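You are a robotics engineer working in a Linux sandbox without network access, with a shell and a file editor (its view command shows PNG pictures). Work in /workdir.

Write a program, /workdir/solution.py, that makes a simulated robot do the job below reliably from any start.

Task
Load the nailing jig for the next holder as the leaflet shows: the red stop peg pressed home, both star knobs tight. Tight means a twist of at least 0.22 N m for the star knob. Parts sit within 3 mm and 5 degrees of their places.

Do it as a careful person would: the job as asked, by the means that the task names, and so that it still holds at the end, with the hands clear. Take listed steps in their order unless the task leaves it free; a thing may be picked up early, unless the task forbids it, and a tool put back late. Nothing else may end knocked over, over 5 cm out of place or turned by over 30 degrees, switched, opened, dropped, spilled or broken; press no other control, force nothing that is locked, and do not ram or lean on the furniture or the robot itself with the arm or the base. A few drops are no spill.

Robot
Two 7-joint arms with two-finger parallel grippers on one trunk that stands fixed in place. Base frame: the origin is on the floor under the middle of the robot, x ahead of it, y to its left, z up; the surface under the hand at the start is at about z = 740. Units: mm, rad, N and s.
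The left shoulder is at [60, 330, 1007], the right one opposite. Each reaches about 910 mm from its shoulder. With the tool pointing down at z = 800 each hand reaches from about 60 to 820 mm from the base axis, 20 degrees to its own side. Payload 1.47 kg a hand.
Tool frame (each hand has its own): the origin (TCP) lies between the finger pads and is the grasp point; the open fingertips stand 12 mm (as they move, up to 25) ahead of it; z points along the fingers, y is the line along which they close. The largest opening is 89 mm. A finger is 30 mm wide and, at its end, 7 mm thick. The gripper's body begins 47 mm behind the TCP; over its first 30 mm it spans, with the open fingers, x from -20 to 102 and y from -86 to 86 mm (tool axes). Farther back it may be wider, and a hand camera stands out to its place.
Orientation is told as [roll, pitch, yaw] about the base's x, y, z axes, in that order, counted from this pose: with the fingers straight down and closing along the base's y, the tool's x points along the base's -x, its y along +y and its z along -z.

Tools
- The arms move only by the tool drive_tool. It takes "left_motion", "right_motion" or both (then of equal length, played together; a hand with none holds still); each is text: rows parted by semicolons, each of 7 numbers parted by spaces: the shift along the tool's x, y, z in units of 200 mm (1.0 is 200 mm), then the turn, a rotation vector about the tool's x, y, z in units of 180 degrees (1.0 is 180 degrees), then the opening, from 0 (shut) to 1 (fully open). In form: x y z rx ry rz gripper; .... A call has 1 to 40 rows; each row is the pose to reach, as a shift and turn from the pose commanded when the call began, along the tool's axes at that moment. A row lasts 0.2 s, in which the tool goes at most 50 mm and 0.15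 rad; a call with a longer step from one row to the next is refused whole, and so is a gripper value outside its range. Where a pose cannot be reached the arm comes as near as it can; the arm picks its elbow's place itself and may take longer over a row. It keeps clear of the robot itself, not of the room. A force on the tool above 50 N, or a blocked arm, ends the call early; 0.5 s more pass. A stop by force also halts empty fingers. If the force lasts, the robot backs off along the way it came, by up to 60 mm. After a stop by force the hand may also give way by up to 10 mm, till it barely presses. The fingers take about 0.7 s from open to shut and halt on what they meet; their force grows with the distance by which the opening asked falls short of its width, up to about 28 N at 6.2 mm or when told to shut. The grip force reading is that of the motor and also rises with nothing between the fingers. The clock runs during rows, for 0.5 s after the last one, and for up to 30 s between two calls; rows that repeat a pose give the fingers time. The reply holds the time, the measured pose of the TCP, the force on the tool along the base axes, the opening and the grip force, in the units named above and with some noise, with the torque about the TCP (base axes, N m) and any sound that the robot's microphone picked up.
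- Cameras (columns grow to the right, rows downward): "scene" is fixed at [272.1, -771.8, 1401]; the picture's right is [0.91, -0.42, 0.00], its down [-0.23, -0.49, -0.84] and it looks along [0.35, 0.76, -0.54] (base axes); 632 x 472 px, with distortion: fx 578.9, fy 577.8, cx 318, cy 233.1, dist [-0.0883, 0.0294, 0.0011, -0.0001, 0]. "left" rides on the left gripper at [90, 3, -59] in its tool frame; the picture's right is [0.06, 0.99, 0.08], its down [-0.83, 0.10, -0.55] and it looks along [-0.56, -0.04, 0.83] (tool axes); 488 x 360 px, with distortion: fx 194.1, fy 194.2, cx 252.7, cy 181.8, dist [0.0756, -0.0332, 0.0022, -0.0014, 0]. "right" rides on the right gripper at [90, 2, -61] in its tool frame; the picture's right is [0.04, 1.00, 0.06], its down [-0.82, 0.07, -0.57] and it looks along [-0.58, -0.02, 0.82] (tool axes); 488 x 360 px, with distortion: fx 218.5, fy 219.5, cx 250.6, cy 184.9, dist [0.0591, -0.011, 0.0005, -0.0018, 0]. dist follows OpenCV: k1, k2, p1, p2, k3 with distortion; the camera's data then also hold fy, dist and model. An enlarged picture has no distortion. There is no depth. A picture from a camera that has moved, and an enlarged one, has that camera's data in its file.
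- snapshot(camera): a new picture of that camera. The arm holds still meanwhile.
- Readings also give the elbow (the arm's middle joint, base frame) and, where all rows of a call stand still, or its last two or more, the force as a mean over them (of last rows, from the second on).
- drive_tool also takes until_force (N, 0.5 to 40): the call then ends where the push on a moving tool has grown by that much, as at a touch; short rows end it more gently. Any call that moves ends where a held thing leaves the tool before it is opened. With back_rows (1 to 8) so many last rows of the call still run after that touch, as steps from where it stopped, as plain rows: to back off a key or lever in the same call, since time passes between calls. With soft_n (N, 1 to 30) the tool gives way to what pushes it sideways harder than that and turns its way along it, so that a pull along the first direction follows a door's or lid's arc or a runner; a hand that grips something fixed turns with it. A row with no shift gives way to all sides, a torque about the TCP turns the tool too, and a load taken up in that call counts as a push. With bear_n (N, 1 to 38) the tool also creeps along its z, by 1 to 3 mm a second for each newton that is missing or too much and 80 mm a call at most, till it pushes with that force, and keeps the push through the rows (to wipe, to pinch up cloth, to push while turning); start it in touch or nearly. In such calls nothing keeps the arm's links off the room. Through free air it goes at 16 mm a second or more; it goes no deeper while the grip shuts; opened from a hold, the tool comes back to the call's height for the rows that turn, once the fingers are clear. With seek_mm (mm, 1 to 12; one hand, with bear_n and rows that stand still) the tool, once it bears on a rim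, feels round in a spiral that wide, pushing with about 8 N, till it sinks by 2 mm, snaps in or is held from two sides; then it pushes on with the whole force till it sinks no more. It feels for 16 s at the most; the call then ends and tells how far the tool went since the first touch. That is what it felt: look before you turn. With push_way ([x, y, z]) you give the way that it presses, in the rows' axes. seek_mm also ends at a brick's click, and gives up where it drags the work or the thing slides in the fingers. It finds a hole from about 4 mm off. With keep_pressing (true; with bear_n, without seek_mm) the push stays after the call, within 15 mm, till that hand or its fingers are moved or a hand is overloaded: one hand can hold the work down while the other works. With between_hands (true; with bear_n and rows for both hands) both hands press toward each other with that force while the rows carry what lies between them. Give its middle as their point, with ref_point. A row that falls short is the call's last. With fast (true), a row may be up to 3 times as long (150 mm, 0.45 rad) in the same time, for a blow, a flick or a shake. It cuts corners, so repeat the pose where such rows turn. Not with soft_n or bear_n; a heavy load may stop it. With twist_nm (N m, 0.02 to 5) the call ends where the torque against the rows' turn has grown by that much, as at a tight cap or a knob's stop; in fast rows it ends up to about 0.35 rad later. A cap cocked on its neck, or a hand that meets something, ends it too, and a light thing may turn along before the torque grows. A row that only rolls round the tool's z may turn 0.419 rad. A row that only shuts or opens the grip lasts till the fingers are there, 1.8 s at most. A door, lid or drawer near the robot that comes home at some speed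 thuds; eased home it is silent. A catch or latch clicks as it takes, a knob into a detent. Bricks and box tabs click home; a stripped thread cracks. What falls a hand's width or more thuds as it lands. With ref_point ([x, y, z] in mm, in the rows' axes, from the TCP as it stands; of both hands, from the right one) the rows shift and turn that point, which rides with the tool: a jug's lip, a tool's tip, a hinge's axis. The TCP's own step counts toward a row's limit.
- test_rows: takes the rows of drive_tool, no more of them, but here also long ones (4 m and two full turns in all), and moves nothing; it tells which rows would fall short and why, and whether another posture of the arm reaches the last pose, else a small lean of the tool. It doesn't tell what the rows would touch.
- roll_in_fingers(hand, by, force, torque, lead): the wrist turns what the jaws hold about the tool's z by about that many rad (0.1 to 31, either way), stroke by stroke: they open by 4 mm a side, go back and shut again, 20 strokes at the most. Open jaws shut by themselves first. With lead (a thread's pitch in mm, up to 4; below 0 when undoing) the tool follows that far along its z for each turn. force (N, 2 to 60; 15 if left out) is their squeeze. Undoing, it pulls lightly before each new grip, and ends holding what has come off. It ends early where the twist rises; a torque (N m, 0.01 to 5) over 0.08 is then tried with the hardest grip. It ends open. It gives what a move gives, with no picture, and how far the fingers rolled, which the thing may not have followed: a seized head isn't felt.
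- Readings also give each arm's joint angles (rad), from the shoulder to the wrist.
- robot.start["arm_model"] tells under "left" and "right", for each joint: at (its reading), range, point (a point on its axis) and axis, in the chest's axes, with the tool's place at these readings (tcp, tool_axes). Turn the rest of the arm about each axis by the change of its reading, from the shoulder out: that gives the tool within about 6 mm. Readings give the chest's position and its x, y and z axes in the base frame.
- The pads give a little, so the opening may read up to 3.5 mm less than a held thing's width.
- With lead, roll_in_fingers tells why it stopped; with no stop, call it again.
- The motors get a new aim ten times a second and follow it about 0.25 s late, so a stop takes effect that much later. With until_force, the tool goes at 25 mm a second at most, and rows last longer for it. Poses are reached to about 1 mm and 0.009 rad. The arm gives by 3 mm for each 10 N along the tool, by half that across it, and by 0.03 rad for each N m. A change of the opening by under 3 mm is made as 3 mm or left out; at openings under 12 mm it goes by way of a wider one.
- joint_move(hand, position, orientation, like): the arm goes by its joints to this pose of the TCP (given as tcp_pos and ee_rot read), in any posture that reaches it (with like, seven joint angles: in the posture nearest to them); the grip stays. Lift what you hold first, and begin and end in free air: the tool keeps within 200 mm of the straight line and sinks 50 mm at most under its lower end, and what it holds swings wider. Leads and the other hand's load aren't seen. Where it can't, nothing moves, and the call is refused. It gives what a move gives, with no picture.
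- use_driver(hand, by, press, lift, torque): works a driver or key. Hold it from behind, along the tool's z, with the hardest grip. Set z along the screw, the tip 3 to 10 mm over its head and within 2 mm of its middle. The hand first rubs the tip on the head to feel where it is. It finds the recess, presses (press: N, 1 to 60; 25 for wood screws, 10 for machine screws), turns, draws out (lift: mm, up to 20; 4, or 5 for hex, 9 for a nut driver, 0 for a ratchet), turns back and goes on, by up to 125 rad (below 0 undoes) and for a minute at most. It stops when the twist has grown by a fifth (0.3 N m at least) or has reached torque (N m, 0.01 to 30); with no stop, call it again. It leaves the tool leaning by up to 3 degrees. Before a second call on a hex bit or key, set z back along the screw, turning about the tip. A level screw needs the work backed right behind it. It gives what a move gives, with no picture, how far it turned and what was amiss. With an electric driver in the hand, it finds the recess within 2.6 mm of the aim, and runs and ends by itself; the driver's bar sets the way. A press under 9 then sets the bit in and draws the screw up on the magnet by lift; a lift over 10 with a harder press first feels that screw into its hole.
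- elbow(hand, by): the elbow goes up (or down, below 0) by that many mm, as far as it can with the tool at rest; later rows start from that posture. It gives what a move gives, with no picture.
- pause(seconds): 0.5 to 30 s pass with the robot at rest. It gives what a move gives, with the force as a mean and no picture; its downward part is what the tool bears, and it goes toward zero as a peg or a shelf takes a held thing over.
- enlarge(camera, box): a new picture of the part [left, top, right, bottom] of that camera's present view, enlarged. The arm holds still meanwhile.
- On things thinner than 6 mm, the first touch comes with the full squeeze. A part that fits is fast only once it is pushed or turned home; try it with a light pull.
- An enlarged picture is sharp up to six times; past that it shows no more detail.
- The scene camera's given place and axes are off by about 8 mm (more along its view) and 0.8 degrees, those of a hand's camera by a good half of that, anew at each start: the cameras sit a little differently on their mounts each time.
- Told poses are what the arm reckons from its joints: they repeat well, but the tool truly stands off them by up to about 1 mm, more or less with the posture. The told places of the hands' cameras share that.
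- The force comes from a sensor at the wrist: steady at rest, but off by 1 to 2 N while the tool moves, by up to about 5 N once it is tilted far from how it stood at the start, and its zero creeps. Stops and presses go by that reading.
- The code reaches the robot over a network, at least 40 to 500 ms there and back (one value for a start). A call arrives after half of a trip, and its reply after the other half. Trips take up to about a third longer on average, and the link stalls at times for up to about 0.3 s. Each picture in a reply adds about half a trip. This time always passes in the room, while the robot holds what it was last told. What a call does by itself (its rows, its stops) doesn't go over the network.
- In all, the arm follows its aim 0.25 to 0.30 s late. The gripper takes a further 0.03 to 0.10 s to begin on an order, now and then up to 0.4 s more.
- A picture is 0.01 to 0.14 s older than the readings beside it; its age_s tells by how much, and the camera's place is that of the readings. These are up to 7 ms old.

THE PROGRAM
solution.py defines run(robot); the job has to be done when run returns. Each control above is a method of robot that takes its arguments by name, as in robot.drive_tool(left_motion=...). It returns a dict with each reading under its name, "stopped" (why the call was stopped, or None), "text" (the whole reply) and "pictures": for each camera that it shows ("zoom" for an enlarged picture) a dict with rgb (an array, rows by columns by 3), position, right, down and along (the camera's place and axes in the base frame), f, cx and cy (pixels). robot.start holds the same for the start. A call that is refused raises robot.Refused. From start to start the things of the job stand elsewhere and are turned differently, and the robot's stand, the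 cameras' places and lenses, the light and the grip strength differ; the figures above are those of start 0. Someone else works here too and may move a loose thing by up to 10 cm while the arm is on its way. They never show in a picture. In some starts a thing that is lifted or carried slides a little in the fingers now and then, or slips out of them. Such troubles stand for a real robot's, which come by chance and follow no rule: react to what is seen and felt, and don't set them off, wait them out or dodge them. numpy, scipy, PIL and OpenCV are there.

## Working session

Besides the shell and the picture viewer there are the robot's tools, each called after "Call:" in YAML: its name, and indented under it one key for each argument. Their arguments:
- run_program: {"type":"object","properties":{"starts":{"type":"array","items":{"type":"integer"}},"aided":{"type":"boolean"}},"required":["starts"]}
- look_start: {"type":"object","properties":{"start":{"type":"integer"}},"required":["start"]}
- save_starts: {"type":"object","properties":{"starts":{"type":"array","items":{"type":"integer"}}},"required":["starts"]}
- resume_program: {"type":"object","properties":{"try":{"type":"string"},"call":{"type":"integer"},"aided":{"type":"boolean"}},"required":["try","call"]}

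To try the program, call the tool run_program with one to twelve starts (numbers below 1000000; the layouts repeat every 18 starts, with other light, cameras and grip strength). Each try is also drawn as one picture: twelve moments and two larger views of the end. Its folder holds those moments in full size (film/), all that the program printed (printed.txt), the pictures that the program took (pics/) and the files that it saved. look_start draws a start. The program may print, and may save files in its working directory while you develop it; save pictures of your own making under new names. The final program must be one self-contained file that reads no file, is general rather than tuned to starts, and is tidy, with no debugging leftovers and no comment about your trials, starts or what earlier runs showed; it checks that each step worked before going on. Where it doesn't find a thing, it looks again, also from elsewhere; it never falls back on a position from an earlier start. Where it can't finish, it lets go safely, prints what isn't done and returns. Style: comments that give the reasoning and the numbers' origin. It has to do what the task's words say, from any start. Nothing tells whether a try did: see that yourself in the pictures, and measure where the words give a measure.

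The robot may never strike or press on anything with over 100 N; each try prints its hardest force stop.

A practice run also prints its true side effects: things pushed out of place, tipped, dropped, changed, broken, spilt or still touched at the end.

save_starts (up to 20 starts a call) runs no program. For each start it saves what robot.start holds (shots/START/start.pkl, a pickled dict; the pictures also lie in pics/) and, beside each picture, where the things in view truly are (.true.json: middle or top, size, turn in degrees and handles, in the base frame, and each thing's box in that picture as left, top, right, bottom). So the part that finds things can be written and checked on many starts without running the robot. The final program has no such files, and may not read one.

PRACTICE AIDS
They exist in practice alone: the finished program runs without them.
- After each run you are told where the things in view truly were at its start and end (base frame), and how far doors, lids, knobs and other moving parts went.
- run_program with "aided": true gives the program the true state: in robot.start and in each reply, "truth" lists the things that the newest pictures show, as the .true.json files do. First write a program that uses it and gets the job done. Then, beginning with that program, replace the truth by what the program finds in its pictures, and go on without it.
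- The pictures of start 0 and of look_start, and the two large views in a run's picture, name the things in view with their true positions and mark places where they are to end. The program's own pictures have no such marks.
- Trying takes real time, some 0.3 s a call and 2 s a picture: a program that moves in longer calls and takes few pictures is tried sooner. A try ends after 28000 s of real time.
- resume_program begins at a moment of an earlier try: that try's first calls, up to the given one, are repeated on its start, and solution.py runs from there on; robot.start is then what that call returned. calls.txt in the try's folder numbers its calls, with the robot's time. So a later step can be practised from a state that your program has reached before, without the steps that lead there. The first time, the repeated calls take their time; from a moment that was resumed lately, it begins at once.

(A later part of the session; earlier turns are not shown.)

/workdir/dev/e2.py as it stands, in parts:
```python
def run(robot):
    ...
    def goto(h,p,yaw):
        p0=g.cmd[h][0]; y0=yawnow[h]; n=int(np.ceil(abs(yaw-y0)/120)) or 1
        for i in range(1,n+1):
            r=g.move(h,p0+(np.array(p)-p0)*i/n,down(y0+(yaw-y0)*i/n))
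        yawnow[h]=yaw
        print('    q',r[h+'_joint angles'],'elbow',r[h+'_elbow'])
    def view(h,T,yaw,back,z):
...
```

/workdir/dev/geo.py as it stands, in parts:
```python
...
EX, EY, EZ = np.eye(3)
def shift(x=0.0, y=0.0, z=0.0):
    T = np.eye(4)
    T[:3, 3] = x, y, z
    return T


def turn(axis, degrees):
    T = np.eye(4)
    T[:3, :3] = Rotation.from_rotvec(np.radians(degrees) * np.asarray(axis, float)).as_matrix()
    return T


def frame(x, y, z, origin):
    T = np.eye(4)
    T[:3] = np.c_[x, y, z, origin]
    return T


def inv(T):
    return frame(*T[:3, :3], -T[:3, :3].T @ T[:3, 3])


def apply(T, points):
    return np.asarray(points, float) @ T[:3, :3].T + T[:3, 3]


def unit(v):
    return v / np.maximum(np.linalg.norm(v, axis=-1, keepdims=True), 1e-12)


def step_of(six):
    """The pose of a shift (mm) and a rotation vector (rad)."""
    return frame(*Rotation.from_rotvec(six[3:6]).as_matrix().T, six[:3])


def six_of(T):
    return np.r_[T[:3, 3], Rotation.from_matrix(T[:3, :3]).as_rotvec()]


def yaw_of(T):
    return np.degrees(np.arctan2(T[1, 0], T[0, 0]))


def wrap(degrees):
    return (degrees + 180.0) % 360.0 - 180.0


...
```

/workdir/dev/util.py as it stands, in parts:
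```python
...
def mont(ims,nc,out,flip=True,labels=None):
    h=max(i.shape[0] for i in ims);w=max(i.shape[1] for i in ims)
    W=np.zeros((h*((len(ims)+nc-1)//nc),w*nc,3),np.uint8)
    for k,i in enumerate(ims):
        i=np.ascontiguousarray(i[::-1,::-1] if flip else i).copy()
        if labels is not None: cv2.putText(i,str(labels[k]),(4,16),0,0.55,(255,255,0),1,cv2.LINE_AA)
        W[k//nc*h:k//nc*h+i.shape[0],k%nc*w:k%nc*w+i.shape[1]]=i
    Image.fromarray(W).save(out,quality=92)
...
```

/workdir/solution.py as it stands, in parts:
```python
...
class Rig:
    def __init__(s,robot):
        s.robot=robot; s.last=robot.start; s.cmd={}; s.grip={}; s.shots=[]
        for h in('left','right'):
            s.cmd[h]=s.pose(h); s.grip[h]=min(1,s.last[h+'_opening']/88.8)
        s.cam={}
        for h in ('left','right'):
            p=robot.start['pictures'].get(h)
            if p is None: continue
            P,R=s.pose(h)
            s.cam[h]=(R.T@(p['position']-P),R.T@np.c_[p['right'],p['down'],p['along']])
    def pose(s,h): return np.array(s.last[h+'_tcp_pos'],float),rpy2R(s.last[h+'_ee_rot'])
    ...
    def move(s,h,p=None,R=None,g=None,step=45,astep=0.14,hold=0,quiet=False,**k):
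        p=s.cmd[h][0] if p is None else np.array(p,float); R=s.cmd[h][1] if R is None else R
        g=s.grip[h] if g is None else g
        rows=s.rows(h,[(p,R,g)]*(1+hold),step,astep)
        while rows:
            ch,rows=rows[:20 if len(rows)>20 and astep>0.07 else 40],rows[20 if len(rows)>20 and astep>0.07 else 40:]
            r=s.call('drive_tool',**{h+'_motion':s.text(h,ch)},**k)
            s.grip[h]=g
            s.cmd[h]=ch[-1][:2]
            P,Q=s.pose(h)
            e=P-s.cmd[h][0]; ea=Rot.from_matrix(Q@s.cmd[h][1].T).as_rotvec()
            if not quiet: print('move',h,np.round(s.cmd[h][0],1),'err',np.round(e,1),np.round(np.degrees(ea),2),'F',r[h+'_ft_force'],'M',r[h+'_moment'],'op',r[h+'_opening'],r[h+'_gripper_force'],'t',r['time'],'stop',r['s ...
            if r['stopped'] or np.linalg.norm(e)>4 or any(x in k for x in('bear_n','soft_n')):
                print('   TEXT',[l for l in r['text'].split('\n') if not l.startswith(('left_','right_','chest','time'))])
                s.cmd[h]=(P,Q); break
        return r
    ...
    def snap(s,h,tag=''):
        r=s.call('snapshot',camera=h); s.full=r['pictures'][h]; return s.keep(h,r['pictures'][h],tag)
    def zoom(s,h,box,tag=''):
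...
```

```bash
cd /workdir/dev; mkdir -p src; cp geo.py src/p1_geo.py; cat > src/p4_arm.py <<'E'


# --------------------------------------------------------------------------
# The arms
# --------------------------------------------------------------------------
DOWN = np.diag([-1.0, 1.0, -1.0, 1.0])     # the tool at roll = pitch = yaw = 0
WIDEST = 88.8                              # what the opening reads when fully open


def pointing_down(x, y, z, yaw):
    return shift(x, y, z) @ turn(EZ, yaw) @ DOWN


class Arm:
    """One arm, its gripper and its camera; readings is shared and always the newest."""

    def __init__(self, robot, readings, side):
        self.robot, self.readings, self.side = robot, readings, side
        self.sign = 1 if side == "left" else -1
        self.shoulder = np.array([60.0, 330.0 * self.sign, 1007.0])
        self.asked = WIDEST
        self.fix = np.eye(4)               # the true camera in the frame of the told one
        self.lens = self.call("snapshot", camera=side)["pictures"][side]
        self.mount = inv(self.tool) @ camera_pose(self.lens)

    def call(self, name, **arguments):
        reply = getattr(self.robot, name)(**arguments)
        self.readings.update(reply)
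        return reply

    def read(self, name):
        return np.array(self.readings[self.side + "_" + name], float)

    @property
    def tool(self):
        rotation = Rotation.from_euler("xyz", self.read("ee_rot")).as_matrix()
        return frame(*rotation.T, self.read("tcp_pos")) @ DOWN

    @property
    def opening(self):
        return float(self.read("opening"))

    def bearing(self, point):
        return np.degrees(np.arctan2(*(point - self.shoulder)[1::-1]))

    def spare_reach(self, pose):
        """How much farther the wrist could go. Lengths from the arm model: the wrist's middle
        lies 247 behind the TCP and 76 toward the shoulder, and at most 649 from the shoulder."""
        hub = apply(pose, [0.0, 0.0, -247.0]) - self.shoulder
        inward = unit(hub - pose[:3, 2] * (hub @ pose[:3, 2]))
        return 649.0 - np.linalg.norm(hub - 76.0 * inward)

    def rows(self, poses, opening=None):
        """Rows for drive_tool. They count from the measured pose: the commanded one is not told,
        and changes unseen when a call stops or falls short."""
        back = inv(self.tool)
        grip = np.clip((self.asked if opening is None else opening) / WIDEST, 0.0, 1.0)
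        steps = [six_of(back @ pose) / np.repeat([200.0, np.pi], 3) for pose in poses]
        return ";".join(" ".join("%.5f" % v for v in (*step, grip)) for step in steps)

    def drive(self, poses, **stops):
        return self.call("drive_tool", **{self.side + "_motion": self.rows(poses)}, **stops)

    def path(self, goal, speed):
        """A straight path that starts and ends gently, at most speed mm a row. Of the two ways
        round the vertical it takes the one that leaves joint 7 nearer to its middle."""
        start = self.tool
        change = Rotation.from_matrix(goal[:3, :3] @ start[:3, :3].T)
        twist = wrap(2 * np.degrees(np.arctan2(*change.as_quat()[2:])))
        swing = (change * Rotation.from_euler("z", -twist, degrees=True)).as_rotvec()
        roll = self.sign * np.degrees(self.read("joint angles")[6]) \
            - self.bearing(goal[:3, 3]) + self.bearing(start[:3, 3])
        if max(start[2, 2], goal[2, 2]) < -0.7 and abs(roll + twist) > 185:
            twist -= 360 * np.sign(roll + twist)
        way = goal[:3, 3] - start[:3, 3]
        arc = np.hypot(np.radians(twist), np.linalg.norm(swing))
        # The sine profile's longest step is pi / 2 of the mean; a row may turn by 0.15 rad.
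        count = int(np.ceil(np.pi / 2 * max(np.linalg.norm(way) / speed, arc / 0.145, 0.1)))
        poses = []
        for share in 0.5 - 0.5 * np.cos(np.arange(1, count + 1) * np.pi / count):
            pose = step_of(np.r_[0, 0, 0, swing * share]) @ turn(EZ, twist * share) @ start
            pose[:3, 3] = start[:3, 3] + way * share
            poses.append(pose)
        return poses

    def go(self, goal, speed=48.0, **stops):
        """Go straight to the goal; False if something stopped the arm or it fell short."""
        poses = self.path(goal, speed)
        while poses:
            # A row's rotation vector counts from the call's start: keep it under half a turn.
            count = 1
            while count < min(len(poses), 40) and \
                    np.linalg.norm(six_of(inv(self.tool) @ poses[count])[3:]) < 2.9:
                count += 1
            if self.drive(poses[:count], **stops)["stopped"]:
                return False
            last, poses = poses[count - 1], poses[count:]
            if self.miss(last)[0] > 12.0:
                return False
            if poses:
                poses = self.path(goal, speed)
        return True

    def miss(self, goal):
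        error = six_of(inv(self.tool) @ goal)
        return np.linalg.norm(error[:3]), np.degrees(np.linalg.norm(error[3:]))

    def settle(self, goal):
        """Take up what the servos left over."""
        for _ in range(3):
            distance, degrees = self.miss(goal)
            if distance < 0.35 and degrees < 0.2:
                break
            self.go(goal)
        return self.miss(goal)[0] < 1.5

    def open_to(self, opening):
        self.asked = min(opening, WIDEST)
        self.drive([self.tool] * 2)

    def straighten(self, goal):
        """Go by the joints into the plain posture, elbow over the line from shoulder to hand,
        from which the whole table is in reach."""
        bearing = self.bearing(goal[:3, 3])
        roll = wrap(self.sign * (yaw_of(goal @ DOWN) - bearing) - 180.0)
        like = [np.radians(-self.sign * bearing), 0.0, 0.0, 1.8, 0.0, 1.35, np.radians(roll)]
        angles = Rotation.from_matrix((goal @ DOWN)[:3, :3]).as_euler("xyz")
        self.call("joint_move", hand=self.side, position=goal[:3, 3].tolist(),
                  orientation=angles.tolist(), like=[float(q) for q in like])

    def enlarge(self, points, margin):
        """An enlarged picture that shows these points and margin mm around them."""
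        lens, size = self.lens, np.array(self.lens["rgb"].shape[1::-1])
        q = apply(inv(self.tool @ self.mount @ self.fix), points).reshape(-1, 3)
        depth = np.maximum(q[:, 2:], 20.0)
        at = np.array([lens["cx"], lens["cy"]]) + lens["f"] * q[:, :2] / depth
        low = np.clip((at - lens["f"] * margin / depth).min(0), 0, size)
        high = np.clip((at + lens["f"] * margin / depth).max(0), 0, size)
        half = size / 2 * np.clip(((high - low) / size).max(), 1 / 6, 1.0)   # sharp up to 6 times
        middle = np.clip((low + high) / 2, half, size - half)
        box = [int(round(v)) for v in (*(middle - half), *(middle + half))]
        return self.call("enlarge", camera=self.side, box=box)["pictures"]["zoom"]


def camera_pose(picture):
    axes = Rotation.from_matrix(np.c_[picture["right"], picture["down"], picture["along"]])
    return frame(*axes.as_matrix().T, picture["position"])
E
cat > e4.py <<'E'


import pickle, time
def run(robot):
    np.set_printoptions(precision=2,suppress=True,linewidth=170)
    R=dict(robot.start); arms=[Arm(robot,R,s) for s in('left','right')]; shots=[]
    def keep(a,p,tag):
        d=dict(p); d.update(hand=a.side,tag=tag,tools={b.side:b.tool for b in arms},openings={b.side:b.opening for b in arms}); shots.append(d)
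    def st(a,n,goal=None): print(n,a.side,'t',R['time'],'q',a.read('joint angles'),'elbow',a.read('elbow'),'miss',None if goal is None else np.array(a.miss(goal)),R['stopped'],[l for l in R['text'].split('\n') if not l.startswith(('left_','right_','chest','time'))])
    for a in arms:
        g=pointing_down(500,200*a.sign,1060,0); st(a,'before'); a.straighten(g); st(a,'straight',g)
    for a in arms:
        keep(a,a.call('enlarge',camera=a.side,box=[0,0,488,360])['pictures']['zoom'],'survey')
        for y in ((60,280) if a.sign>0 else (-60,-280)):
            keep(a,a.enlarge([(x,y+dy,750) for x in(420,780) for dy in(-120,120)],0),'survey2')
        for s in(-1,1): keep(a,a.enlarge(apply(a.tool,[0,s*47,5]),22),'own')
    for a in arms:
        b=arms[a is arms[0]]
        b.go(pointing_down(400,300*b.sign,1060,0))
        for yaw in (0,135,270):
            g=pointing_down(590,10*a.sign,970,yaw*a.sign); a.go(g); st(a,'go',g); a.settle(g); st(a,'settled',g)
            keep(a,a.enlarge([(650+x,y,z) for x in(-100,100) for y in(-140,140) for z in(760,800)],10),'jig')
        g=pointing_down(400,300*a.sign,1060,0); a.go(g); st(a,'home',g)
    pickle.dump(shots,open('shots.pkl','wb'))
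E
cat src/p1_geo.py src/p4_arm.py e4.py > ../solution.py
```

```text
(no output)
```

Call:
run_program:
  starts: [1]

```text
start 1: the program ran to its end; ended at 72 s after 46 calls; force stops 0; side effects: none; picture: runs/006_start1/film.png
truly, at the start (base frame, mm): side slat middle [597.0, 304.0, 772.0], turned -70.0 degrees; side slat middle [638.0, 318.0, 772.0], turned 110.0 degrees; tapered core middle [535.0, -209.0, 769.0], turned -56.0 degrees; face slat middle [556.0, 289.0, 789.0], turned 110.0 degrees; nail guide middle [708.0, -209.0, 755.0], turned -99.0 degrees; stop peg middle [509.0, 168.0, 796.0], turned -156.0 degrees; star knob middle [491.0, -23.0, 750.0], turned -94.0 degrees; star knob middle [506.0, -111.0, 750.0], turned -90.0 degrees; peg block middle [509.0, 168.0, 752.0], turned -61.0 degrees
truly, at the end (base frame, mm): side slat middle [597.0, 304.0, 772.0], turned -70.0 degrees; side slat middle [638.0, 318.0, 772.0], turned 110.0 degrees; tapered core middle [535.0, -209.0, 769.0], turned -56.0 degrees; face slat middle [556.0, 289.0, 789.0], turned 110.0 degrees; nail guide middle [708.0, -209.0, 755.0], turned -99.0 degrees; stop peg middle [509.0, 168.0, 796.0], turned -156.0 degrees; star knob middle [491.0, -23.0, 750.0], turned -94.0 degrees; star knob middle [506.0, -111.0, 750.0], turned -90.0 degrees; peg block middle [509.0, 168.0, 752.0], turned -61.0 degrees; slat stand middle [597.0, 303.0, 753.0], turned -70.0 degrees
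8] elbow [ 227.1  236.9 1234.8] miss [1.62 0.16] None ["left joints allow a turn about the tool's z of: [0.524, -5.934]"]
settled left t 15.2 q [ 0.48  0.53  0.08  1.32 -0.04  1.3  -2.57] elbow [ 228.   237.  1234.1] miss [0.1 0. ] None ["left joints allow a turn about the tool's z of: [0.524, -5.934]"]
go left t 21.5 q [ 0.74  0.54 -0.29  1.31  0.15  1.31 -0.33] elbow [ 212.9  209.1 1232.1] miss [0.24 0.29] None ["left joints allow a turn about the tool's z of: [2.967, -3.665]"]
settled left t 24.6 q [ 0.74  0.54 -0.29  1.31  0.15  1.31 -0.33] elbow [ 212.8  208.9 1232.1] miss [0.24 0.28] None ["left joints allow a turn about the tool's z of: [2.967, -3.665]"]
go left t 31.0 q [ 1.    0.62 -0.67  1.3   0.37  1.35  1.91] elbow [ 197.   177.  1222.1] miss [0.52 0.19] None ["left joints allow a turn about the tool's z of: [5.236, -1.222]"]
settled left t 34.1 q [ 0.99  0.62 -0.67  1.3   0.38  1.35  1.91] elbow [ 199.1  177.9 1222.1] miss [0.75 0.29] None ["left joints allow a turn about the tool's z of: [5.236, -1.222]"]
home left t 39.0 q [-0.36 -0.51  0.35  2.21  0.17  1.41  3.06] elbow [ -25.9  278.1 1287. ] miss [1.24 0.16] None ["left joints allow a turn about the tool's z of: [6.283, 0.0]"]
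go right t 44.0 q [ 0.48  0.53  0.09  1.31 -0.04  1.3  -2.57] elbow [ 228.8 -237.1 1233. ] miss [1.87 0.42] None ["right joints allow a turn about the tool's z of: [5.934, -0.524]"]
settled right t 47.8 q [ 0.48  0.53  0.09  1.32 -0.04  1.3  -2.58] elbow [ 229. -237. 1234.] miss [0.62 0.16] None ["right joints allow a turn about the tool's z of: [5.934, -0.524]"]
go right t 54.2 q [ 0.74  0.54 -0.27  1.32  0.15  1.3  -0.33] elbow [ 212.  -210.8 1232.9] miss [0.85 0.36] None ["right joints allow a turn about the tool's z of: [3.665, -2.967]"]
settled right t 57.2 q [ 0.73  0.54 -0.27  1.32  0.15  1.3  -0.32] elbow [ 213.  -211.1 1233.1] miss [0.14 0.27] None ["right joints allow a turn about the tool's z of: [3.665, -2.967]"]
go right t 63.6 q [ 0.98  0.61 -0.65  1.31  0.36  1.34  1.91] elbow [ 198.  -180.1 1224.1] miss [0.57 0.22] None ["right joints allow a turn about the tool's z of: [1.222, -5.236]"]
settled right t 66.8 q [ 0.98  0.62 -0.64  1.29  0.36  1.36  1.92] elbow [ 199.9 -179.1 1222. ] miss [0.85 0.51] None ["right joints allow a turn about the tool's z of: [1.222, -5.236]"]
home right t 71.5 q [-0.34 -0.5   0.33  2.22  0.16  1.4   3.06] elbow [ -25.  -282.  1287.9] miss [1.78 0.31] None ["right joints allow a turn about the tool's z of: [0.0, -6.283]"]
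```

```bash
cd /workdir; head -8 runs/006_start1/printed.txt; cut -c1-220 runs/006_start1/calls.txt | head -40; cd dev; python - <<'E'
from util import *
S=pickle.load(open('../runs/006_start1/shots.pkl','rb'))
mont([s['rgb'] for s in S],4,'a.png',labels=[s['hand']+s['tag'] for s in S])
E
```

```text
before left t 0.0 q [ 0.85 -0.3  -0.19  1.98 -0.06  1.46 -2.47] elbow [  42.1  365.9 1302. ] miss None None ['taken']
straight left t 3.0 q [ 0.33 -0.07 -0.04  1.85 -0.    1.36 -2.85] elbow [  89.9  322.  1302.9] miss [1.12 0.11] None []
before right t 3.0 q [ 1.07 -0.44 -0.39  1.97 -0.16  1.58 -2.43] elbow [  39.1 -409.2 1292.9] miss None None []
straight right t 4.9 q [ 0.33 -0.07 -0.04  1.85 -0.    1.36 -2.85] elbow [  91.  -322.1 1303. ] miss [0.84 0.2 ] None []
go left t 14.2 q [ 0.48  0.52  0.08  1.33 -0.04  1.29 -2.58] elbow [ 227.1  236.9 1234.8] miss [1.62 0.16] None ["left joints allow a turn about the tool's z of: [0.524, -5.934]"]
settled left t 15.2 q [ 0.48  0.53  0.08  1.32 -0.04  1.3  -2.57] elbow [ 228.   237.  1234.1] miss [0.1 0. ] None ["left joints allow a turn about the tool's z of: [0.524, -5.934]"]
go left t 21.5 q [ 0.74  0.54 -0.29  1.31  0.15  1.31 -0.33] elbow [ 212.9  209.1 1232.1] miss [0.24 0.29] None ["left joints allow a turn about the tool's z of: [2.967, -3.665]"]
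settled left t 24.6 q [ 0.74  0.54 -0.29  1.31  0.15  1.31 -0.33] elbow [ 212.8  208.9 1232.1] miss [0.24 0.28] None ["left joints allow a turn about the tool's z of: [2.967, -3.665]"]
1 0.2 s snapshot
2 0.6 s snapshot
3 3.0 s joint_move
4 4.9 s joint_move
5 5.2 s enlarge
6 5.7 s enlarge
7 6.0 s enlarge
8 6.4 s enlarge
9 6.8 s enlarge
10 7.3 s enlarge
11 7.8 s enlarge
12 8.2 s enlarge
13 8.6 s enlarge
14 9.0 s enlarge
15 10.9 s drive_tool
16 14.2 s drive_tool
17 15.2 s drive_tool
18 15.4 s enlarge
19 21.5 s drive_tool
20 22.5 s drive_tool
21 23.6 s drive_tool
22 24.6 s drive_tool
23 24.9 s enlarge
24 31.0 s drive_tool
25 32.0 s drive_tool
26 33.0 s drive_tool
27 34.1 s drive_tool
28 34.5 s enlarge
29 39.0 s drive_tool
30 40.0 s drive_tool
31 44.0 s drive_tool
32 45.8 s drive_tool
33 46.8 s drive_tool
34 47.8 s drive_tool
35 48.0 s enlarge
36 54.2 s drive_tool
37 55.2 s drive_tool
38 56.2 s drive_tool
39 57.2 s drive_tool
40 57.5 s enlarge
```

View /workdir/dev/a.png

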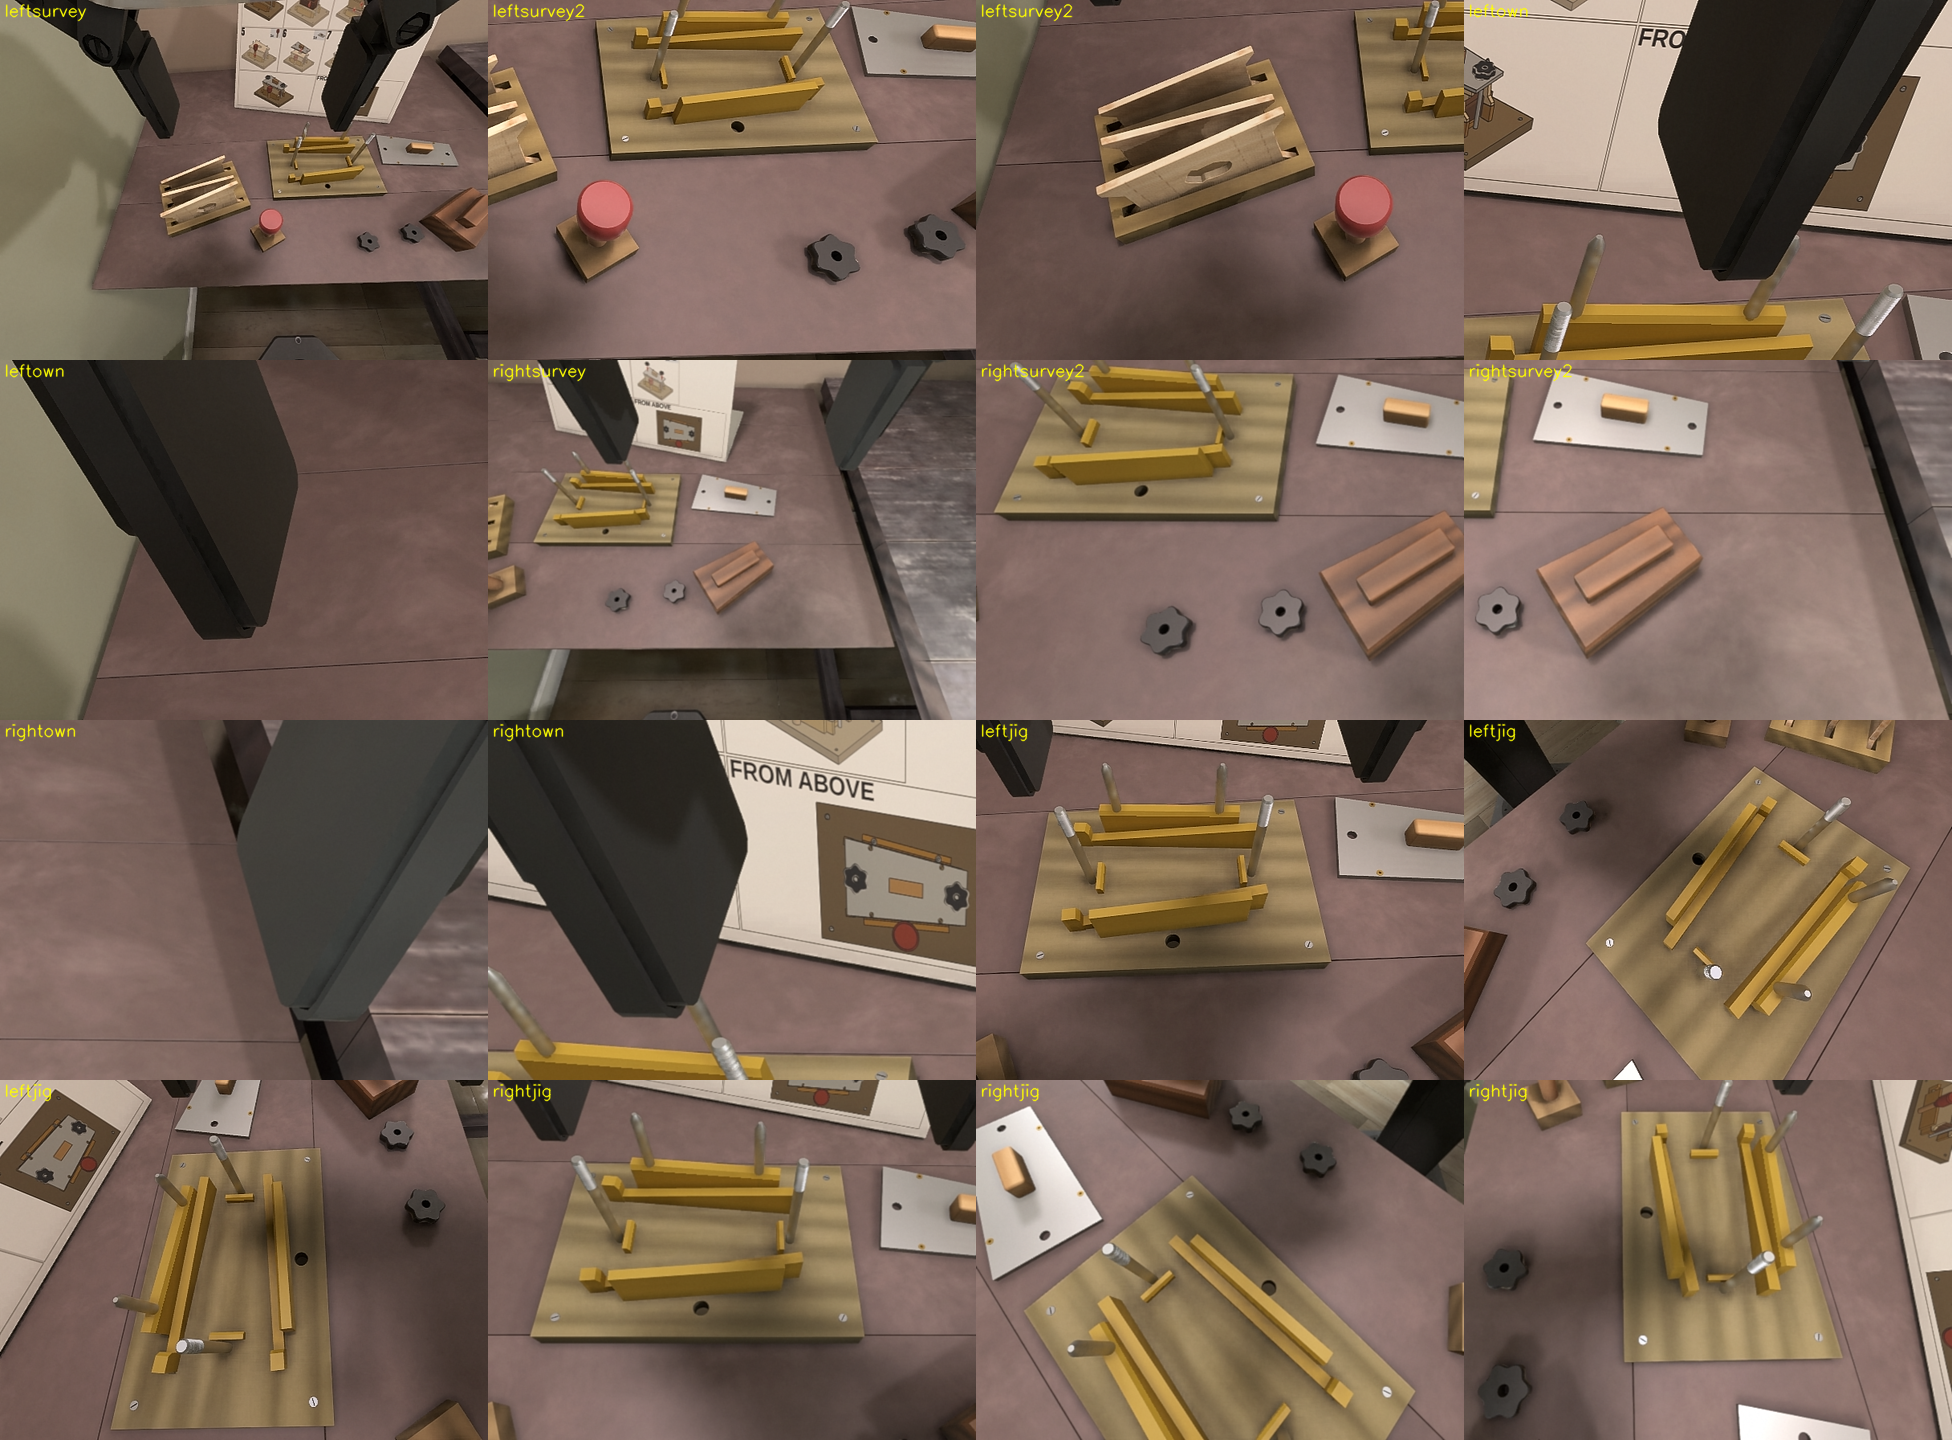

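```bash
cd /workdir/dev; python - <<'E'
s=open('src/p4_arm.py').read()
s=s.replace("""        if max(start[2, 2], goal[2, 2]) < -0.7 and abs(roll + twist) > 185:""","""        if max(start[2, 2], goal[2, 2]) < -0.7 and abs(roll + twist) > 180:""")
open('src/p4_arm.py','w').write(s)
s=open('e4.py').read()
s=s.replace("b.go(pointing_down(400,300*b.sign,1060,0))","b.go(pointing_down(400,300*b.sign,1060,60*b.sign))").replace("g=pointing_down(400,300*a.sign,1060,0)","g=pointing_down(400,300*a.sign,1060,60*a.sign)").replace("; a.settle(g); st(a,'settled',g)","")
s=s.replace("def st(a,n,goal=None): print","def st(a,n,goal=None): n=='home' and print").replace(",R['stopped'],[l for l in R['text'].split('\\n') if not l.startswith(('left_','right_','chest','time'))])",",R['stopped'])")
open('e4.py','w').write(s)
E
cat src/p1_geo.py src/p4_arm.py e4.py > ../solution.py
```

```text
(no output)
```

Call:
run_program:
  starts: [0,2,3,4,5,6,7,8,9,10,11,12]

```text
start 0: the program ran to its end; ended at 69 s after 32 calls; force stops 0; side effects: none; picture: runs/007_start0/film.png
truly, at the start (base frame, mm): side slat middle [616.0, 279.0, 772.0], turned -78.0 degrees; side slat middle [572.0, 270.0, 772.0], turned -78.0 degrees; tapered core middle [560.0, -251.0, 769.0], turned -83.0 degrees; face slat middle [661.0, 287.0, 790.0], turned -78.0 degrees; nail guide middle [689.0, -293.0, 754.0], turned -99.0 degrees; stop peg middle [476.0, 114.0, 797.0], turned 86.0 degrees; star knob middle [465.0, 6.0, 748.0], turned -91.0 degrees; star knob middle [467.0, -121.0, 748.0], turned -114.0 degrees; peg block middle [476.0, 114.0, 751.0], turned -60.0 degrees
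truly, at the end (base frame, mm): side slat middle [616.0, 279.0, 772.0], turned -78.0 degrees; side slat middle [572.0, 270.0, 772.0], turned -78.0 degrees; tapered core middle [560.0, -251.0, 769.0], turned -83.0 degrees; face slat middle [661.0, 287.0, 790.0], turned -78.0 degrees; nail guide middle [689.0, -293.0, 754.0], turned -99.0 degrees; stop peg middle [476.0, 114.0, 797.0], turned 86.0 degrees; star knob middle [465.0, 6.0, 748.0], turned -91.0 degrees; star knob middle [467.0, -121.0, 748.0], turned -114.0 degrees; peg block middle [476.0, 114.0, 751.0], turned -60.0 degrees; slat stand middle [616.0, 278.0, 752.0], turned -78.0 degrees
home left t 39.3 q [ 1.03 -0.41 -0.67  2.13 -0.26  1.35 -0.94] elbow [  46.1  416.2 1291.8] miss [69.17 40.27] stopped in row 5 (left hand): the arm was blocked (forearm on something outside); the commanded pose is now the measured one
home right t 68.9 q [ 0.96 -0.63 -0.65  2.2  -0.36  1.47 -1.64] elbow [   8.1 -462.  1269.1] miss [0.71 0.42] None

start 2: the program ran to its end; ended at 54 s after 31 calls; force stops 0; side effects: none; picture: runs/007_start2/film.png
truly, at the start (base frame, mm): side slat middle [583.0, 296.0, 774.0], turned -87.0 degrees; side slat middle [539.0, 294.0, 774.0], turned -87.0 degrees; tapered core middle [518.0, -234.0, 771.0], turned -81.0 degrees; face slat middle [628.0, 297.0, 791.0], turned -87.0 degrees; nail guide middle [727.0, -285.0, 756.0], turned -84.0 degrees; stop peg middle [482.0, 123.0, 799.0], turned -17.0 degrees; star knob middle [482.0, -19.0, 751.0], turned -91.0 degrees; star knob middle [604.0, -230.0, 751.0], turned -105.0 degrees; peg block middle [482.0, 123.0, 753.0], turned -126.0 degrees; slat stand middle [583.0, 295.0, 754.0], turned -87.0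 degrees
truly, at the end (base frame, mm): side slat middle [583.0, 296.0, 774.0], turned -87.0 degrees; side slat middle [539.0, 294.0, 774.0], turned -87.0 degrees; tapered core middle [518.0, -234.0, 771.0], turned -81.0 degrees; face slat middle [628.0, 297.0, 791.0], turned -87.0 degrees; nail guide middle [727.0, -285.0, 756.0], turned -84.0 degrees; stop peg middle [482.0, 123.0, 799.0], turned -17.0 degrees; star knob middle [482.0, -19.0, 751.0], turned -91.0 degrees; star knob middle [604.0, -230.0, 751.0], turned -105.0 degrees; peg block middle [482.0, 123.0, 753.0], turned -126.0 degrees; slat stand middle [583.0, 295.0, 754.0], turned -87.0 degrees
home left t 27.7 q [ 1.18 -0.34 -0.78  2.08 -0.24  1.31 -0.54] elbow [  70.   403.1 1295. ] miss [104.06  60.72] stopped in row 27 (left hand): the arm was blocked; the commanded pose is now the measured one
home right t 53.9 q [ 0.97 -0.64 -0.65  2.21 -0.37  1.47 -1.63] elbow [   6.  -463.9 1267. ] miss [0.57 0.57] None

start 3: the program ran to its end; ended at 55 s after 32 calls; force stops 0; side effects: none; picture: runs/007_start3/film.png
truly, at the start (base frame, mm): side slat middle [676.0, 308.0, 765.0], turned 84.0 degrees; side slat middle [590.0, 319.0, 765.0], turned -96.0 degrees; tapered core middle [480.0, -187.0, 763.0], turned -73.0 degrees; face slat middle [633.0, 314.0, 783.0], turned 84.0 degrees; nail guide middle [719.0, -225.0, 749.0], turned -78.0 degrees; stop peg middle [533.0, 88.0, 790.0], turned -179.0 degrees; star knob middle [440.0, -23.0, 743.0], turned -46.0 degrees; star knob middle [597.0, -178.0, 743.0], turned -61.0 degrees; peg block middle [533.0, 88.0, 746.0], turned -55.0 degrees; slat stand middle [633.0, 314.0, 747.0], turned -96.0 degrees
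truly, at the end (base frame, mm): side slat middle [676.0, 308.0, 765.0], turned 84.0 degrees; side slat middle [590.0, 319.0, 765.0], turned -96.0 degrees; tapered core middle [480.0, -187.0, 763.0], turned -73.0 degrees; face slat middle [633.0, 314.0, 783.0], turned 84.0 degrees; nail guide middle [719.0, -225.0, 749.0], turned -78.0 degrees; stop peg middle [533.0, 88.0, 790.0], turned -179.0 degrees; star knob middle [440.0, -23.0, 743.0], turned -46.0 degrees; star knob middle [597.0, -178.0, 743.0], turned -61.0 degrees; peg block middle [533.0, 88.0, 746.0], turned -55.0 degrees; slat stand middle [633.0, 314.0, 747.0], turned -96.0 degrees
home left t 29.5 q [ 1.02 -0.43 -0.67  2.14 -0.26  1.35 -0.95] elbow [  43.9  418.  1291. ] miss [68.05 39.07] stopped in row 5 (left hand): the arm was blocked (forearm on something outside); the commanded pose is now the measured one
home right t 55.3 q [ 0.96 -0.62 -0.64  2.2  -0.36  1.48 -1.63] elbow [   8.  -460.1 1269.9] miss [1.32 0.43] None

start 4: the program ran to its end; ended at 60 s after 32 calls; force stops 0; side effects: none; picture: runs/007_start4/film.png
truly, at the start (base frame, mm): side slat middle [673.0, 186.0, 771.0], turned -96.0 degrees; side slat middle [717.0, 180.0, 771.0], turned 84.0 degrees; tapered core middle [517.0, -302.0, 768.0], turned -135.0 degrees; face slat middle [628.0, 191.0, 788.0], turned 84.0 degrees; nail guide middle [709.0, -330.0, 753.0], turned -115.0 degrees; stop peg middle [532.0, 121.0, 796.0], turned 51.0 degrees; star knob middle [492.0, -40.0, 748.0], turned -114.0 degrees; star knob middle [514.0, -137.0, 748.0], turned -91.0 degrees; peg block middle [532.0, 121.0, 750.0], turned -124.0 degrees
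truly, at the end (base frame, mm): side slat middle [673.0, 186.0, 771.0], turned -96.0 degrees; side slat middle [717.0, 180.0, 771.0], turned 84.0 degrees; tapered core middle [517.0, -302.0, 768.0], turned -135.0 degrees; face slat middle [628.0, 191.0, 788.0], turned 84.0 degrees; nail guide middle [709.0, -330.0, 753.0], turned -115.0 degrees; stop peg middle [532.0, 121.0, 796.0], turned 51.0 degrees; star knob middle [492.0, -40.0, 748.0], turned -114.0 degrees; star knob middle [514.0, -137.0, 748.0], turned -91.0 degrees; peg block middle [532.0, 121.0, 750.0], turned -124.0 degrees; slat stand middle [673.0, 185.0, 751.0], turned -96.0 degrees
home left t 33.9 q [ 1.   -0.59 -0.64  2.2  -0.36  1.45 -1.5 ] elbow [  17.9  455.1 1273.9] miss [18.02  6.17] stopped in row 10 (left hand): the arm was blocked (forearm on something outside); the commanded pose is now the measured one
home right t 60.3 q [ 0.97 -0.62 -0.64  2.2  -0.37  1.48 -1.63] elbow [   9.1 -460.9 1268.8] miss [0.94 0.5 ] None

start 5: the program ran to its end; ended at 63 s after 32 calls; force stops 0; side effects: none; picture: runs/007_start5/film.png
truly, at the start (base frame, mm): side slat middle [701.0, 236.0, 771.0], turned -91.0 degrees; side slat middle [614.0, 238.0, 771.0], turned -91.0 degrees; tapered core middle [582.0, -315.0, 769.0], turned -107.0 degrees; face slat middle [657.0, 236.0, 788.0], turned -91.0 degrees; nail guide middle [720.0, -287.0, 754.0], turned -79.0 degrees; stop peg middle [486.0, 107.0, 796.0], turned 165.0 degrees; star knob middle [496.0, -23.0, 749.0], turned -81.0 degrees; star knob middle [479.0, -117.0, 749.0], turned -70.0 degrees; peg block middle [486.0, 107.0, 751.0], turned -126.0 degrees; slat stand middle [657.0, 236.0, 752.0], turned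 -91.0 degrees
truly, at the end (base frame, mm): side slat middle [701.0, 236.0, 771.0], turned -91.0 degrees; side slat middle [614.0, 238.0, 771.0], turned -91.0 degrees; tapered core middle [582.0, -315.0, 769.0], turned -107.0 degrees; face slat middle [657.0, 236.0, 788.0], turned -91.0 degrees; nail guide middle [720.0, -287.0, 754.0], turned -79.0 degrees; stop peg middle [486.0, 107.0, 796.0], turned 165.0 degrees; star knob middle [496.0, -23.0, 749.0], turned -81.0 degrees; star knob middle [479.0, -117.0, 749.0], turned -70.0 degrees; peg block middle [486.0, 107.0, 751.0], turned -126.0 degrees; slat stand middle [657.0, 236.0, 752.0], turned -91.0 degrees
home left t 35.1 q [ 0.98 -0.54 -0.62  2.2  -0.34  1.42 -1.33] elbow [  23.1  441.  1280.9] miss [32.44 15.9 ] stopped in row 8 (left hand): the arm was blocked (forearm on something outside); the commanded pose is now the measured one
home right t 62.5 q [ 1.   -0.64 -0.66  2.2  -0.38  1.48 -1.61] elbow [  10.  -466.2 1267. ] miss [1.1  0.37] None

start 6: the program ran to its end; ended at 59 s after 32 calls; force stops 0; side effects: none; picture: runs/007_start6/film.png
truly, at the start (base frame, mm): side slat middle [635.0, 257.0, 763.0], turned -79.0 degrees; side slat middle [593.0, 248.0, 763.0], turned -79.0 degrees; tapered core middle [549.0, -179.0, 760.0], turned -98.0 degrees; face slat middle [677.0, 264.0, 780.0], turned -79.0 degrees; nail guide middle [752.0, -173.0, 746.0], turned -70.0 degrees; stop peg middle [478.0, 191.0, 787.0], turned -10.0 degrees; star knob middle [567.0, 68.0, 741.0], turned -103.0 degrees; star knob middle [538.0, -57.0, 741.0], turned -108.0 degrees; peg block middle [478.0, 191.0, 743.0], turned -43.0 degrees; slat stand middle [635.0, 256.0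, 744.0], turned -79.0 degrees
truly, at the end (base frame, mm): side slat middle [635.0, 257.0, 763.0], turned -79.0 degrees; side slat middle [593.0, 248.0, 763.0], turned -79.0 degrees; tapered core middle [549.0, -179.0, 760.0], turned -98.0 degrees; face slat middle [677.0, 264.0, 780.0], turned -79.0 degrees; nail guide middle [752.0, -173.0, 746.0], turned -70.0 degrees; stop peg middle [478.0, 191.0, 787.0], turned -10.0 degrees; star knob middle [567.0, 68.0, 741.0], turned -103.0 degrees; star knob middle [538.0, -57.0, 741.0], turned -108.0 degrees; peg block middle [478.0, 191.0, 743.0], turned -43.0 degrees; slat stand middle [635.0, 256.0, 744.0], turned -79.0 degrees
home left t 31.9 q [ 0.93 -0.45 -0.57  2.17 -0.27  1.37 -1.18] elbow [  31.   416.9 1290. ] miss [56.02 26.16] stopped in row 7 (left hand): the arm was blocked (forearm on something outside); the commanded pose is now the measured one
home right t 59.3 q [ 1.02 -0.66 -0.68  2.2  -0.4   1.49 -1.61] elbow [  11.9 -471.8 1264. ] miss [0.94 0.29] None

start 7: the program ran to its end; ended at 66 s after 32 calls; force stops 0; side effects: none; picture: runs/007_start7/film.png
truly, at the start (base frame, mm): side slat middle [566.0, 249.0, 776.0], turned -76.0 degrees; side slat middle [648.0, 268.0, 776.0], turned 104.0 degrees; tapered core middle [591.0, -217.0, 773.0], turned -92.0 degrees; face slat middle [607.0, 259.0, 792.0], turned 104.0 degrees; nail guide middle [723.0, -269.0, 759.0], turned -105.0 degrees; stop peg middle [522.0, 34.0, 799.0], turned -29.0 degrees; star knob middle [473.0, -38.0, 754.0], turned -80.0 degrees; star knob middle [497.0, -101.0, 754.0], turned -70.0 degrees; peg block middle [522.0, 34.0, 756.0], turned -64.0 degrees; slat stand middle [607.0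, 258.0, 757.0], turned -76.0 degrees
truly, at the end (base frame, mm): side slat middle [566.0, 249.0, 776.0], turned -76.0 degrees; side slat middle [648.0, 268.0, 776.0], turned 104.0 degrees; tapered core middle [591.0, -217.0, 773.0], turned -92.0 degrees; face slat middle [607.0, 259.0, 792.0], turned 104.0 degrees; nail guide middle [723.0, -269.0, 759.0], turned -105.0 degrees; stop peg middle [522.0, 34.0, 799.0], turned -29.0 degrees; star knob middle [473.0, -38.0, 754.0], turned -80.0 degrees; star knob middle [497.0, -101.0, 754.0], turned -70.0 degrees; slat stand middle [607.0, 258.0, 757.0], turned -76.0 degrees; peg block middle [522.0, 34.0, 756.0], turned -64.0 degrees
home left t 37.5 q [ 0.98 -0.49 -0.62  2.18 -0.31  1.39 -1.24] elbow [  29.1  430.9 1285. ] miss [44.11 21.48] stopped in row 7 (left hand): the arm was blocked (forearm on something outside); the commanded pose is now the measured one
home right t 65.8 q [ 0.97 -0.63 -0.65  2.2  -0.36  1.47 -1.64] elbow [   6.9 -462.  1268.2] miss [0.28 0.13] None

start 8: the program ran to its end; ended at 62 s after 32 calls; force stops 0; side effects: none; picture: runs/007_start8/film.png
truly, at the start (base frame, mm): side slat middle [634.0, 248.0, 778.0], turned -86.0 degrees; side slat middle [592.0, 246.0, 778.0], turned -86.0 degrees; tapered core middle [541.0, -238.0, 775.0], turned -113.0 degrees; face slat middle [677.0, 250.0, 795.0], turned -86.0 degrees; nail guide middle [682.0, -240.0, 761.0], turned -73.0 degrees; stop peg middle [468.0, 134.0, 802.0], turned 147.0 degrees; star knob middle [503.0, -5.0, 756.0], turned -52.0 degrees; star knob middle [547.0, -31.0, 756.0], turned -86.0 degrees; peg block middle [468.0, 134.0, 758.0], turned -126.0 degrees
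truly, at the end (base frame, mm): side slat middle [634.0, 248.0, 778.0], turned -86.0 degrees; side slat middle [592.0, 246.0, 778.0], turned -86.0 degrees; tapered core middle [541.0, -238.0, 775.0], turned -113.0 degrees; face slat middle [677.0, 250.0, 795.0], turned -86.0 degrees; nail guide middle [682.0, -240.0, 761.0], turned -73.0 degrees; stop peg middle [468.0, 134.0, 802.0], turned 147.0 degrees; star knob middle [503.0, -5.0, 756.0], turned -52.0 degrees; star knob middle [547.0, -31.0, 756.0], turned -86.0 degrees; peg block middle [468.0, 134.0, 758.0], turned -126.0 degrees; slat stand middle [634.0, 247.0, 759.0], turned -86.0 degrees
home left t 35.1 q [ 0.92 -0.38 -0.56  2.15 -0.21  1.33 -0.97] elbow [  42.1  399.  1296.1] miss [76.94 39.02] stopped in row 5 (left hand): the arm was blocked; the commanded pose is now the measured one
home right t 61.8 q [ 0.96 -0.62 -0.65  2.2  -0.36  1.47 -1.64] elbow [   8.1 -461.2 1269. ] miss [0.87 0.17] None

start 9: the program ran to its end; ended at 58 s after 32 calls; force stops 0; side effects: none; picture: runs/007_start9/film.png
truly, at the start (base frame, mm): side slat middle [653.0, 180.0, 776.0], turned -112.0 degrees; side slat middle [696.0, 161.0, 776.0], turned 68.0 degrees; tapered core middle [508.0, -288.0, 774.0], turned -95.0 degrees; face slat middle [611.0, 198.0, 795.0], turned 68.0 degrees; nail guide middle [657.0, -292.0, 758.0], turned -90.0 degrees; stop peg middle [511.0, 14.0, 803.0], turned 178.0 degrees; star knob middle [453.0, -52.0, 753.0], turned -105.0 degrees; star knob middle [422.0, -152.0, 753.0], turned -77.0 degrees; peg block middle [511.0, 14.0, 755.0], turned -107.0 degrees
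truly, at the end (base frame, mm): side slat middle [653.0, 180.0, 776.0], turned -112.0 degrees; side slat middle [696.0, 161.0, 776.0], turned 68.0 degrees; tapered core middle [508.0, -288.0, 774.0], turned -95.0 degrees; face slat middle [611.0, 198.0, 795.0], turned 68.0 degrees; nail guide middle [657.0, -292.0, 758.0], turned -90.0 degrees; stop peg middle [511.0, 14.0, 803.0], turned 178.0 degrees; star knob middle [453.0, -52.0, 753.0], turned -105.0 degrees; star knob middle [422.0, -152.0, 753.0], turned -77.0 degrees; slat stand middle [653.0, 179.0, 756.0], turned -112.0 degrees; peg block middle [511.0, 14.0, 755.0], turned -107.0 degrees
home left t 32.2 q [ 0.99 -0.53 -0.64  2.18 -0.32  1.41 -1.31] elbow [  24.1  442.  1281.1] miss [32.71 18.21] stopped in row 8 (left hand): the arm was blocked; the commanded pose is now the measured one
home right t 57.7 q [ 0.98 -0.64 -0.66  2.2  -0.37  1.48 -1.63] elbow [   8.  -465.1 1267.2] miss [0.71 0.01] None

start 10: the program ran to its end; ended at 62 s after 32 calls; force stops 0; side effects: none; picture: runs/007_start10/film.png
truly, at the start (base frame, mm): side slat middle [610.0, 314.0, 772.0], turned -70.0 degrees; side slat middle [569.0, 299.0, 772.0], turned -70.0 degrees; tapered core middle [570.0, -253.0, 770.0], turned -66.0 degrees; face slat middle [650.0, 327.0, 789.0], turned -70.0 degrees; nail guide middle [756.0, -203.0, 756.0], turned -91.0 degrees; stop peg middle [486.0, 87.0, 797.0], turned 111.0 degrees; star knob middle [483.0, -18.0, 750.0], turned -104.0 degrees; star knob middle [548.0, -28.0, 750.0], turned -52.0 degrees; peg block middle [486.0, 87.0, 753.0], turned -60.0 degrees
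truly, at the end (base frame, mm): side slat middle [610.0, 314.0, 772.0], turned -70.0 degrees; side slat middle [569.0, 299.0, 772.0], turned -70.0 degrees; tapered core middle [570.0, -253.0, 770.0], turned -66.0 degrees; face slat middle [650.0, 327.0, 789.0], turned -70.0 degrees; nail guide middle [756.0, -203.0, 756.0], turned -91.0 degrees; stop peg middle [486.0, 87.0, 797.0], turned 111.0 degrees; star knob middle [483.0, -18.0, 750.0], turned -104.0 degrees; star knob middle [548.0, -28.0, 750.0], turned -52.0 degrees; peg block middle [486.0, 87.0, 753.0], turned -60.0 degrees; slat stand middle [610.0, 313.0, 754.0], turned -70.0 degrees
home left t 35.1 q [ 0.91 -0.39 -0.56  2.15 -0.22  1.35 -1.03] elbow [  39.1  403.1 1295.1] miss [69.88 35.93] stopped in row 5 (left hand): the arm was blocked (forearm on something outside); the commanded pose is now the measured one
home right t 61.7 q [ 0.97 -0.63 -0.65  2.2  -0.37  1.47 -1.63] elbow [   9.1 -462.  1269. ] miss [0.67 0.32] None

start 11: the program ran to its end; ended at 60 s after 32 calls; force stops 0; side effects: none; picture: runs/007_start11/film.png
truly, at the start (base frame, mm): side slat middle [596.0, 242.0, 767.0], turned 62.0 degrees; side slat middle [522.0, 283.0, 767.0], turned -118.0 degrees; tapered core middle [529.0, -230.0, 764.0], turned -102.0 degrees; face slat middle [559.0, 263.0, 783.0], turned 62.0 degrees; nail guide middle [707.0, -275.0, 750.0], turned -79.0 degrees; stop peg middle [460.0, 16.0, 790.0], turned 80.0 degrees; star knob middle [481.0, -39.0, 745.0], turned -71.0 degrees; star knob middle [449.0, -111.0, 745.0], turned -84.0 degrees; peg block middle [460.0, 16.0, 747.0], turned -84.0 degrees; slat stand middle [559.0, 263.0, 748.0], turned -118.0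 degrees
truly, at the end (base frame, mm): side slat middle [596.0, 242.0, 767.0], turned 62.0 degrees; side slat middle [522.0, 283.0, 767.0], turned -118.0 degrees; tapered core middle [529.0, -230.0, 764.0], turned -102.0 degrees; face slat middle [559.0, 263.0, 783.0], turned 62.0 degrees; nail guide middle [707.0, -275.0, 750.0], turned -79.0 degrees; stop peg middle [460.0, 16.0, 790.0], turned 80.0 degrees; star knob middle [481.0, -39.0, 745.0], turned -71.0 degrees; star knob middle [449.0, -111.0, 745.0], turned -84.0 degrees; slat stand middle [559.0, 263.0, 748.0], turned -118.0 degrees; peg block middle [460.0, 16.0, 747.0], turned -84.0 degrees
home left t 32.6 q [ 0.91 -0.39 -0.55  2.15 -0.23  1.35 -1.02] elbow [  38.   402.9 1295. ] miss [71.45 35.93] stopped in row 5 (left hand): the arm was blocked (forearm on something outside); the commanded pose is now the measured one
home right t 60.4 q [ 0.96 -0.63 -0.64  2.2  -0.36  1.48 -1.64] elbow [   6.9 -460.9 1269. ] miss [1.37 0.16] None

start 12: the program ran to its end; ended at 59 s after 32 calls; force stops 0; side effects: none; picture: runs/007_start12/film.png
truly, at the start (base frame, mm): side slat middle [609.0, 243.0, 765.0], turned -81.0 degrees; side slat middle [651.0, 249.0, 765.0], turned -81.0 degrees; tapered core middle [550.0, -304.0, 762.0], turned -54.0 degrees; face slat middle [566.0, 235.0, 782.0], turned -81.0 degrees; nail guide middle [708.0, -322.0, 748.0], turned -97.0 degrees; stop peg middle [477.0, 54.0, 789.0], turned -121.0 degrees; star knob middle [577.0, -185.0, 743.0], turned -121.0 degrees; star knob middle [480.0, -125.0, 743.0], turned -86.0 degrees; peg block middle [477.0, 54.0, 745.0], turned -89.0 degrees; slat stand middle [609.0, 242.0, 746.0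], turned -81.0 degrees
truly, at the end (base frame, mm): side slat middle [609.0, 243.0, 765.0], turned -81.0 degrees; side slat middle [651.0, 249.0, 765.0], turned -81.0 degrees; tapered core middle [550.0, -304.0, 762.0], turned -54.0 degrees; face slat middle [566.0, 235.0, 782.0], turned -81.0 degrees; nail guide middle [708.0, -322.0, 748.0], turned -97.0 degrees; stop peg middle [477.0, 54.0, 789.0], turned -121.0 degrees; star knob middle [577.0, -185.0, 743.0], turned -121.0 degrees; star knob middle [480.0, -125.0, 743.0], turned -86.0 degrees; slat stand middle [609.0, 242.0, 746.0], turned -81.0 degrees; peg block middle [477.0, 54.0, 745.0], turned -89.0 degrees
home left t 32.5 q [ 1.07 -0.47 -0.65  2.17 -0.29  1.36 -0.89] elbow [  40.9  429.9 1287.1] miss [71.43 38.78] stopped in row 5 (left hand): the arm was blocked (forearm on something outside); the commanded pose is now the measured one
home right t 59.3 q [ 0.98 -0.63 -0.65  2.2  -0.36  1.48 -1.64] elbow [   9.1 -463.  1268. ] miss [0.91 0.26] None
```

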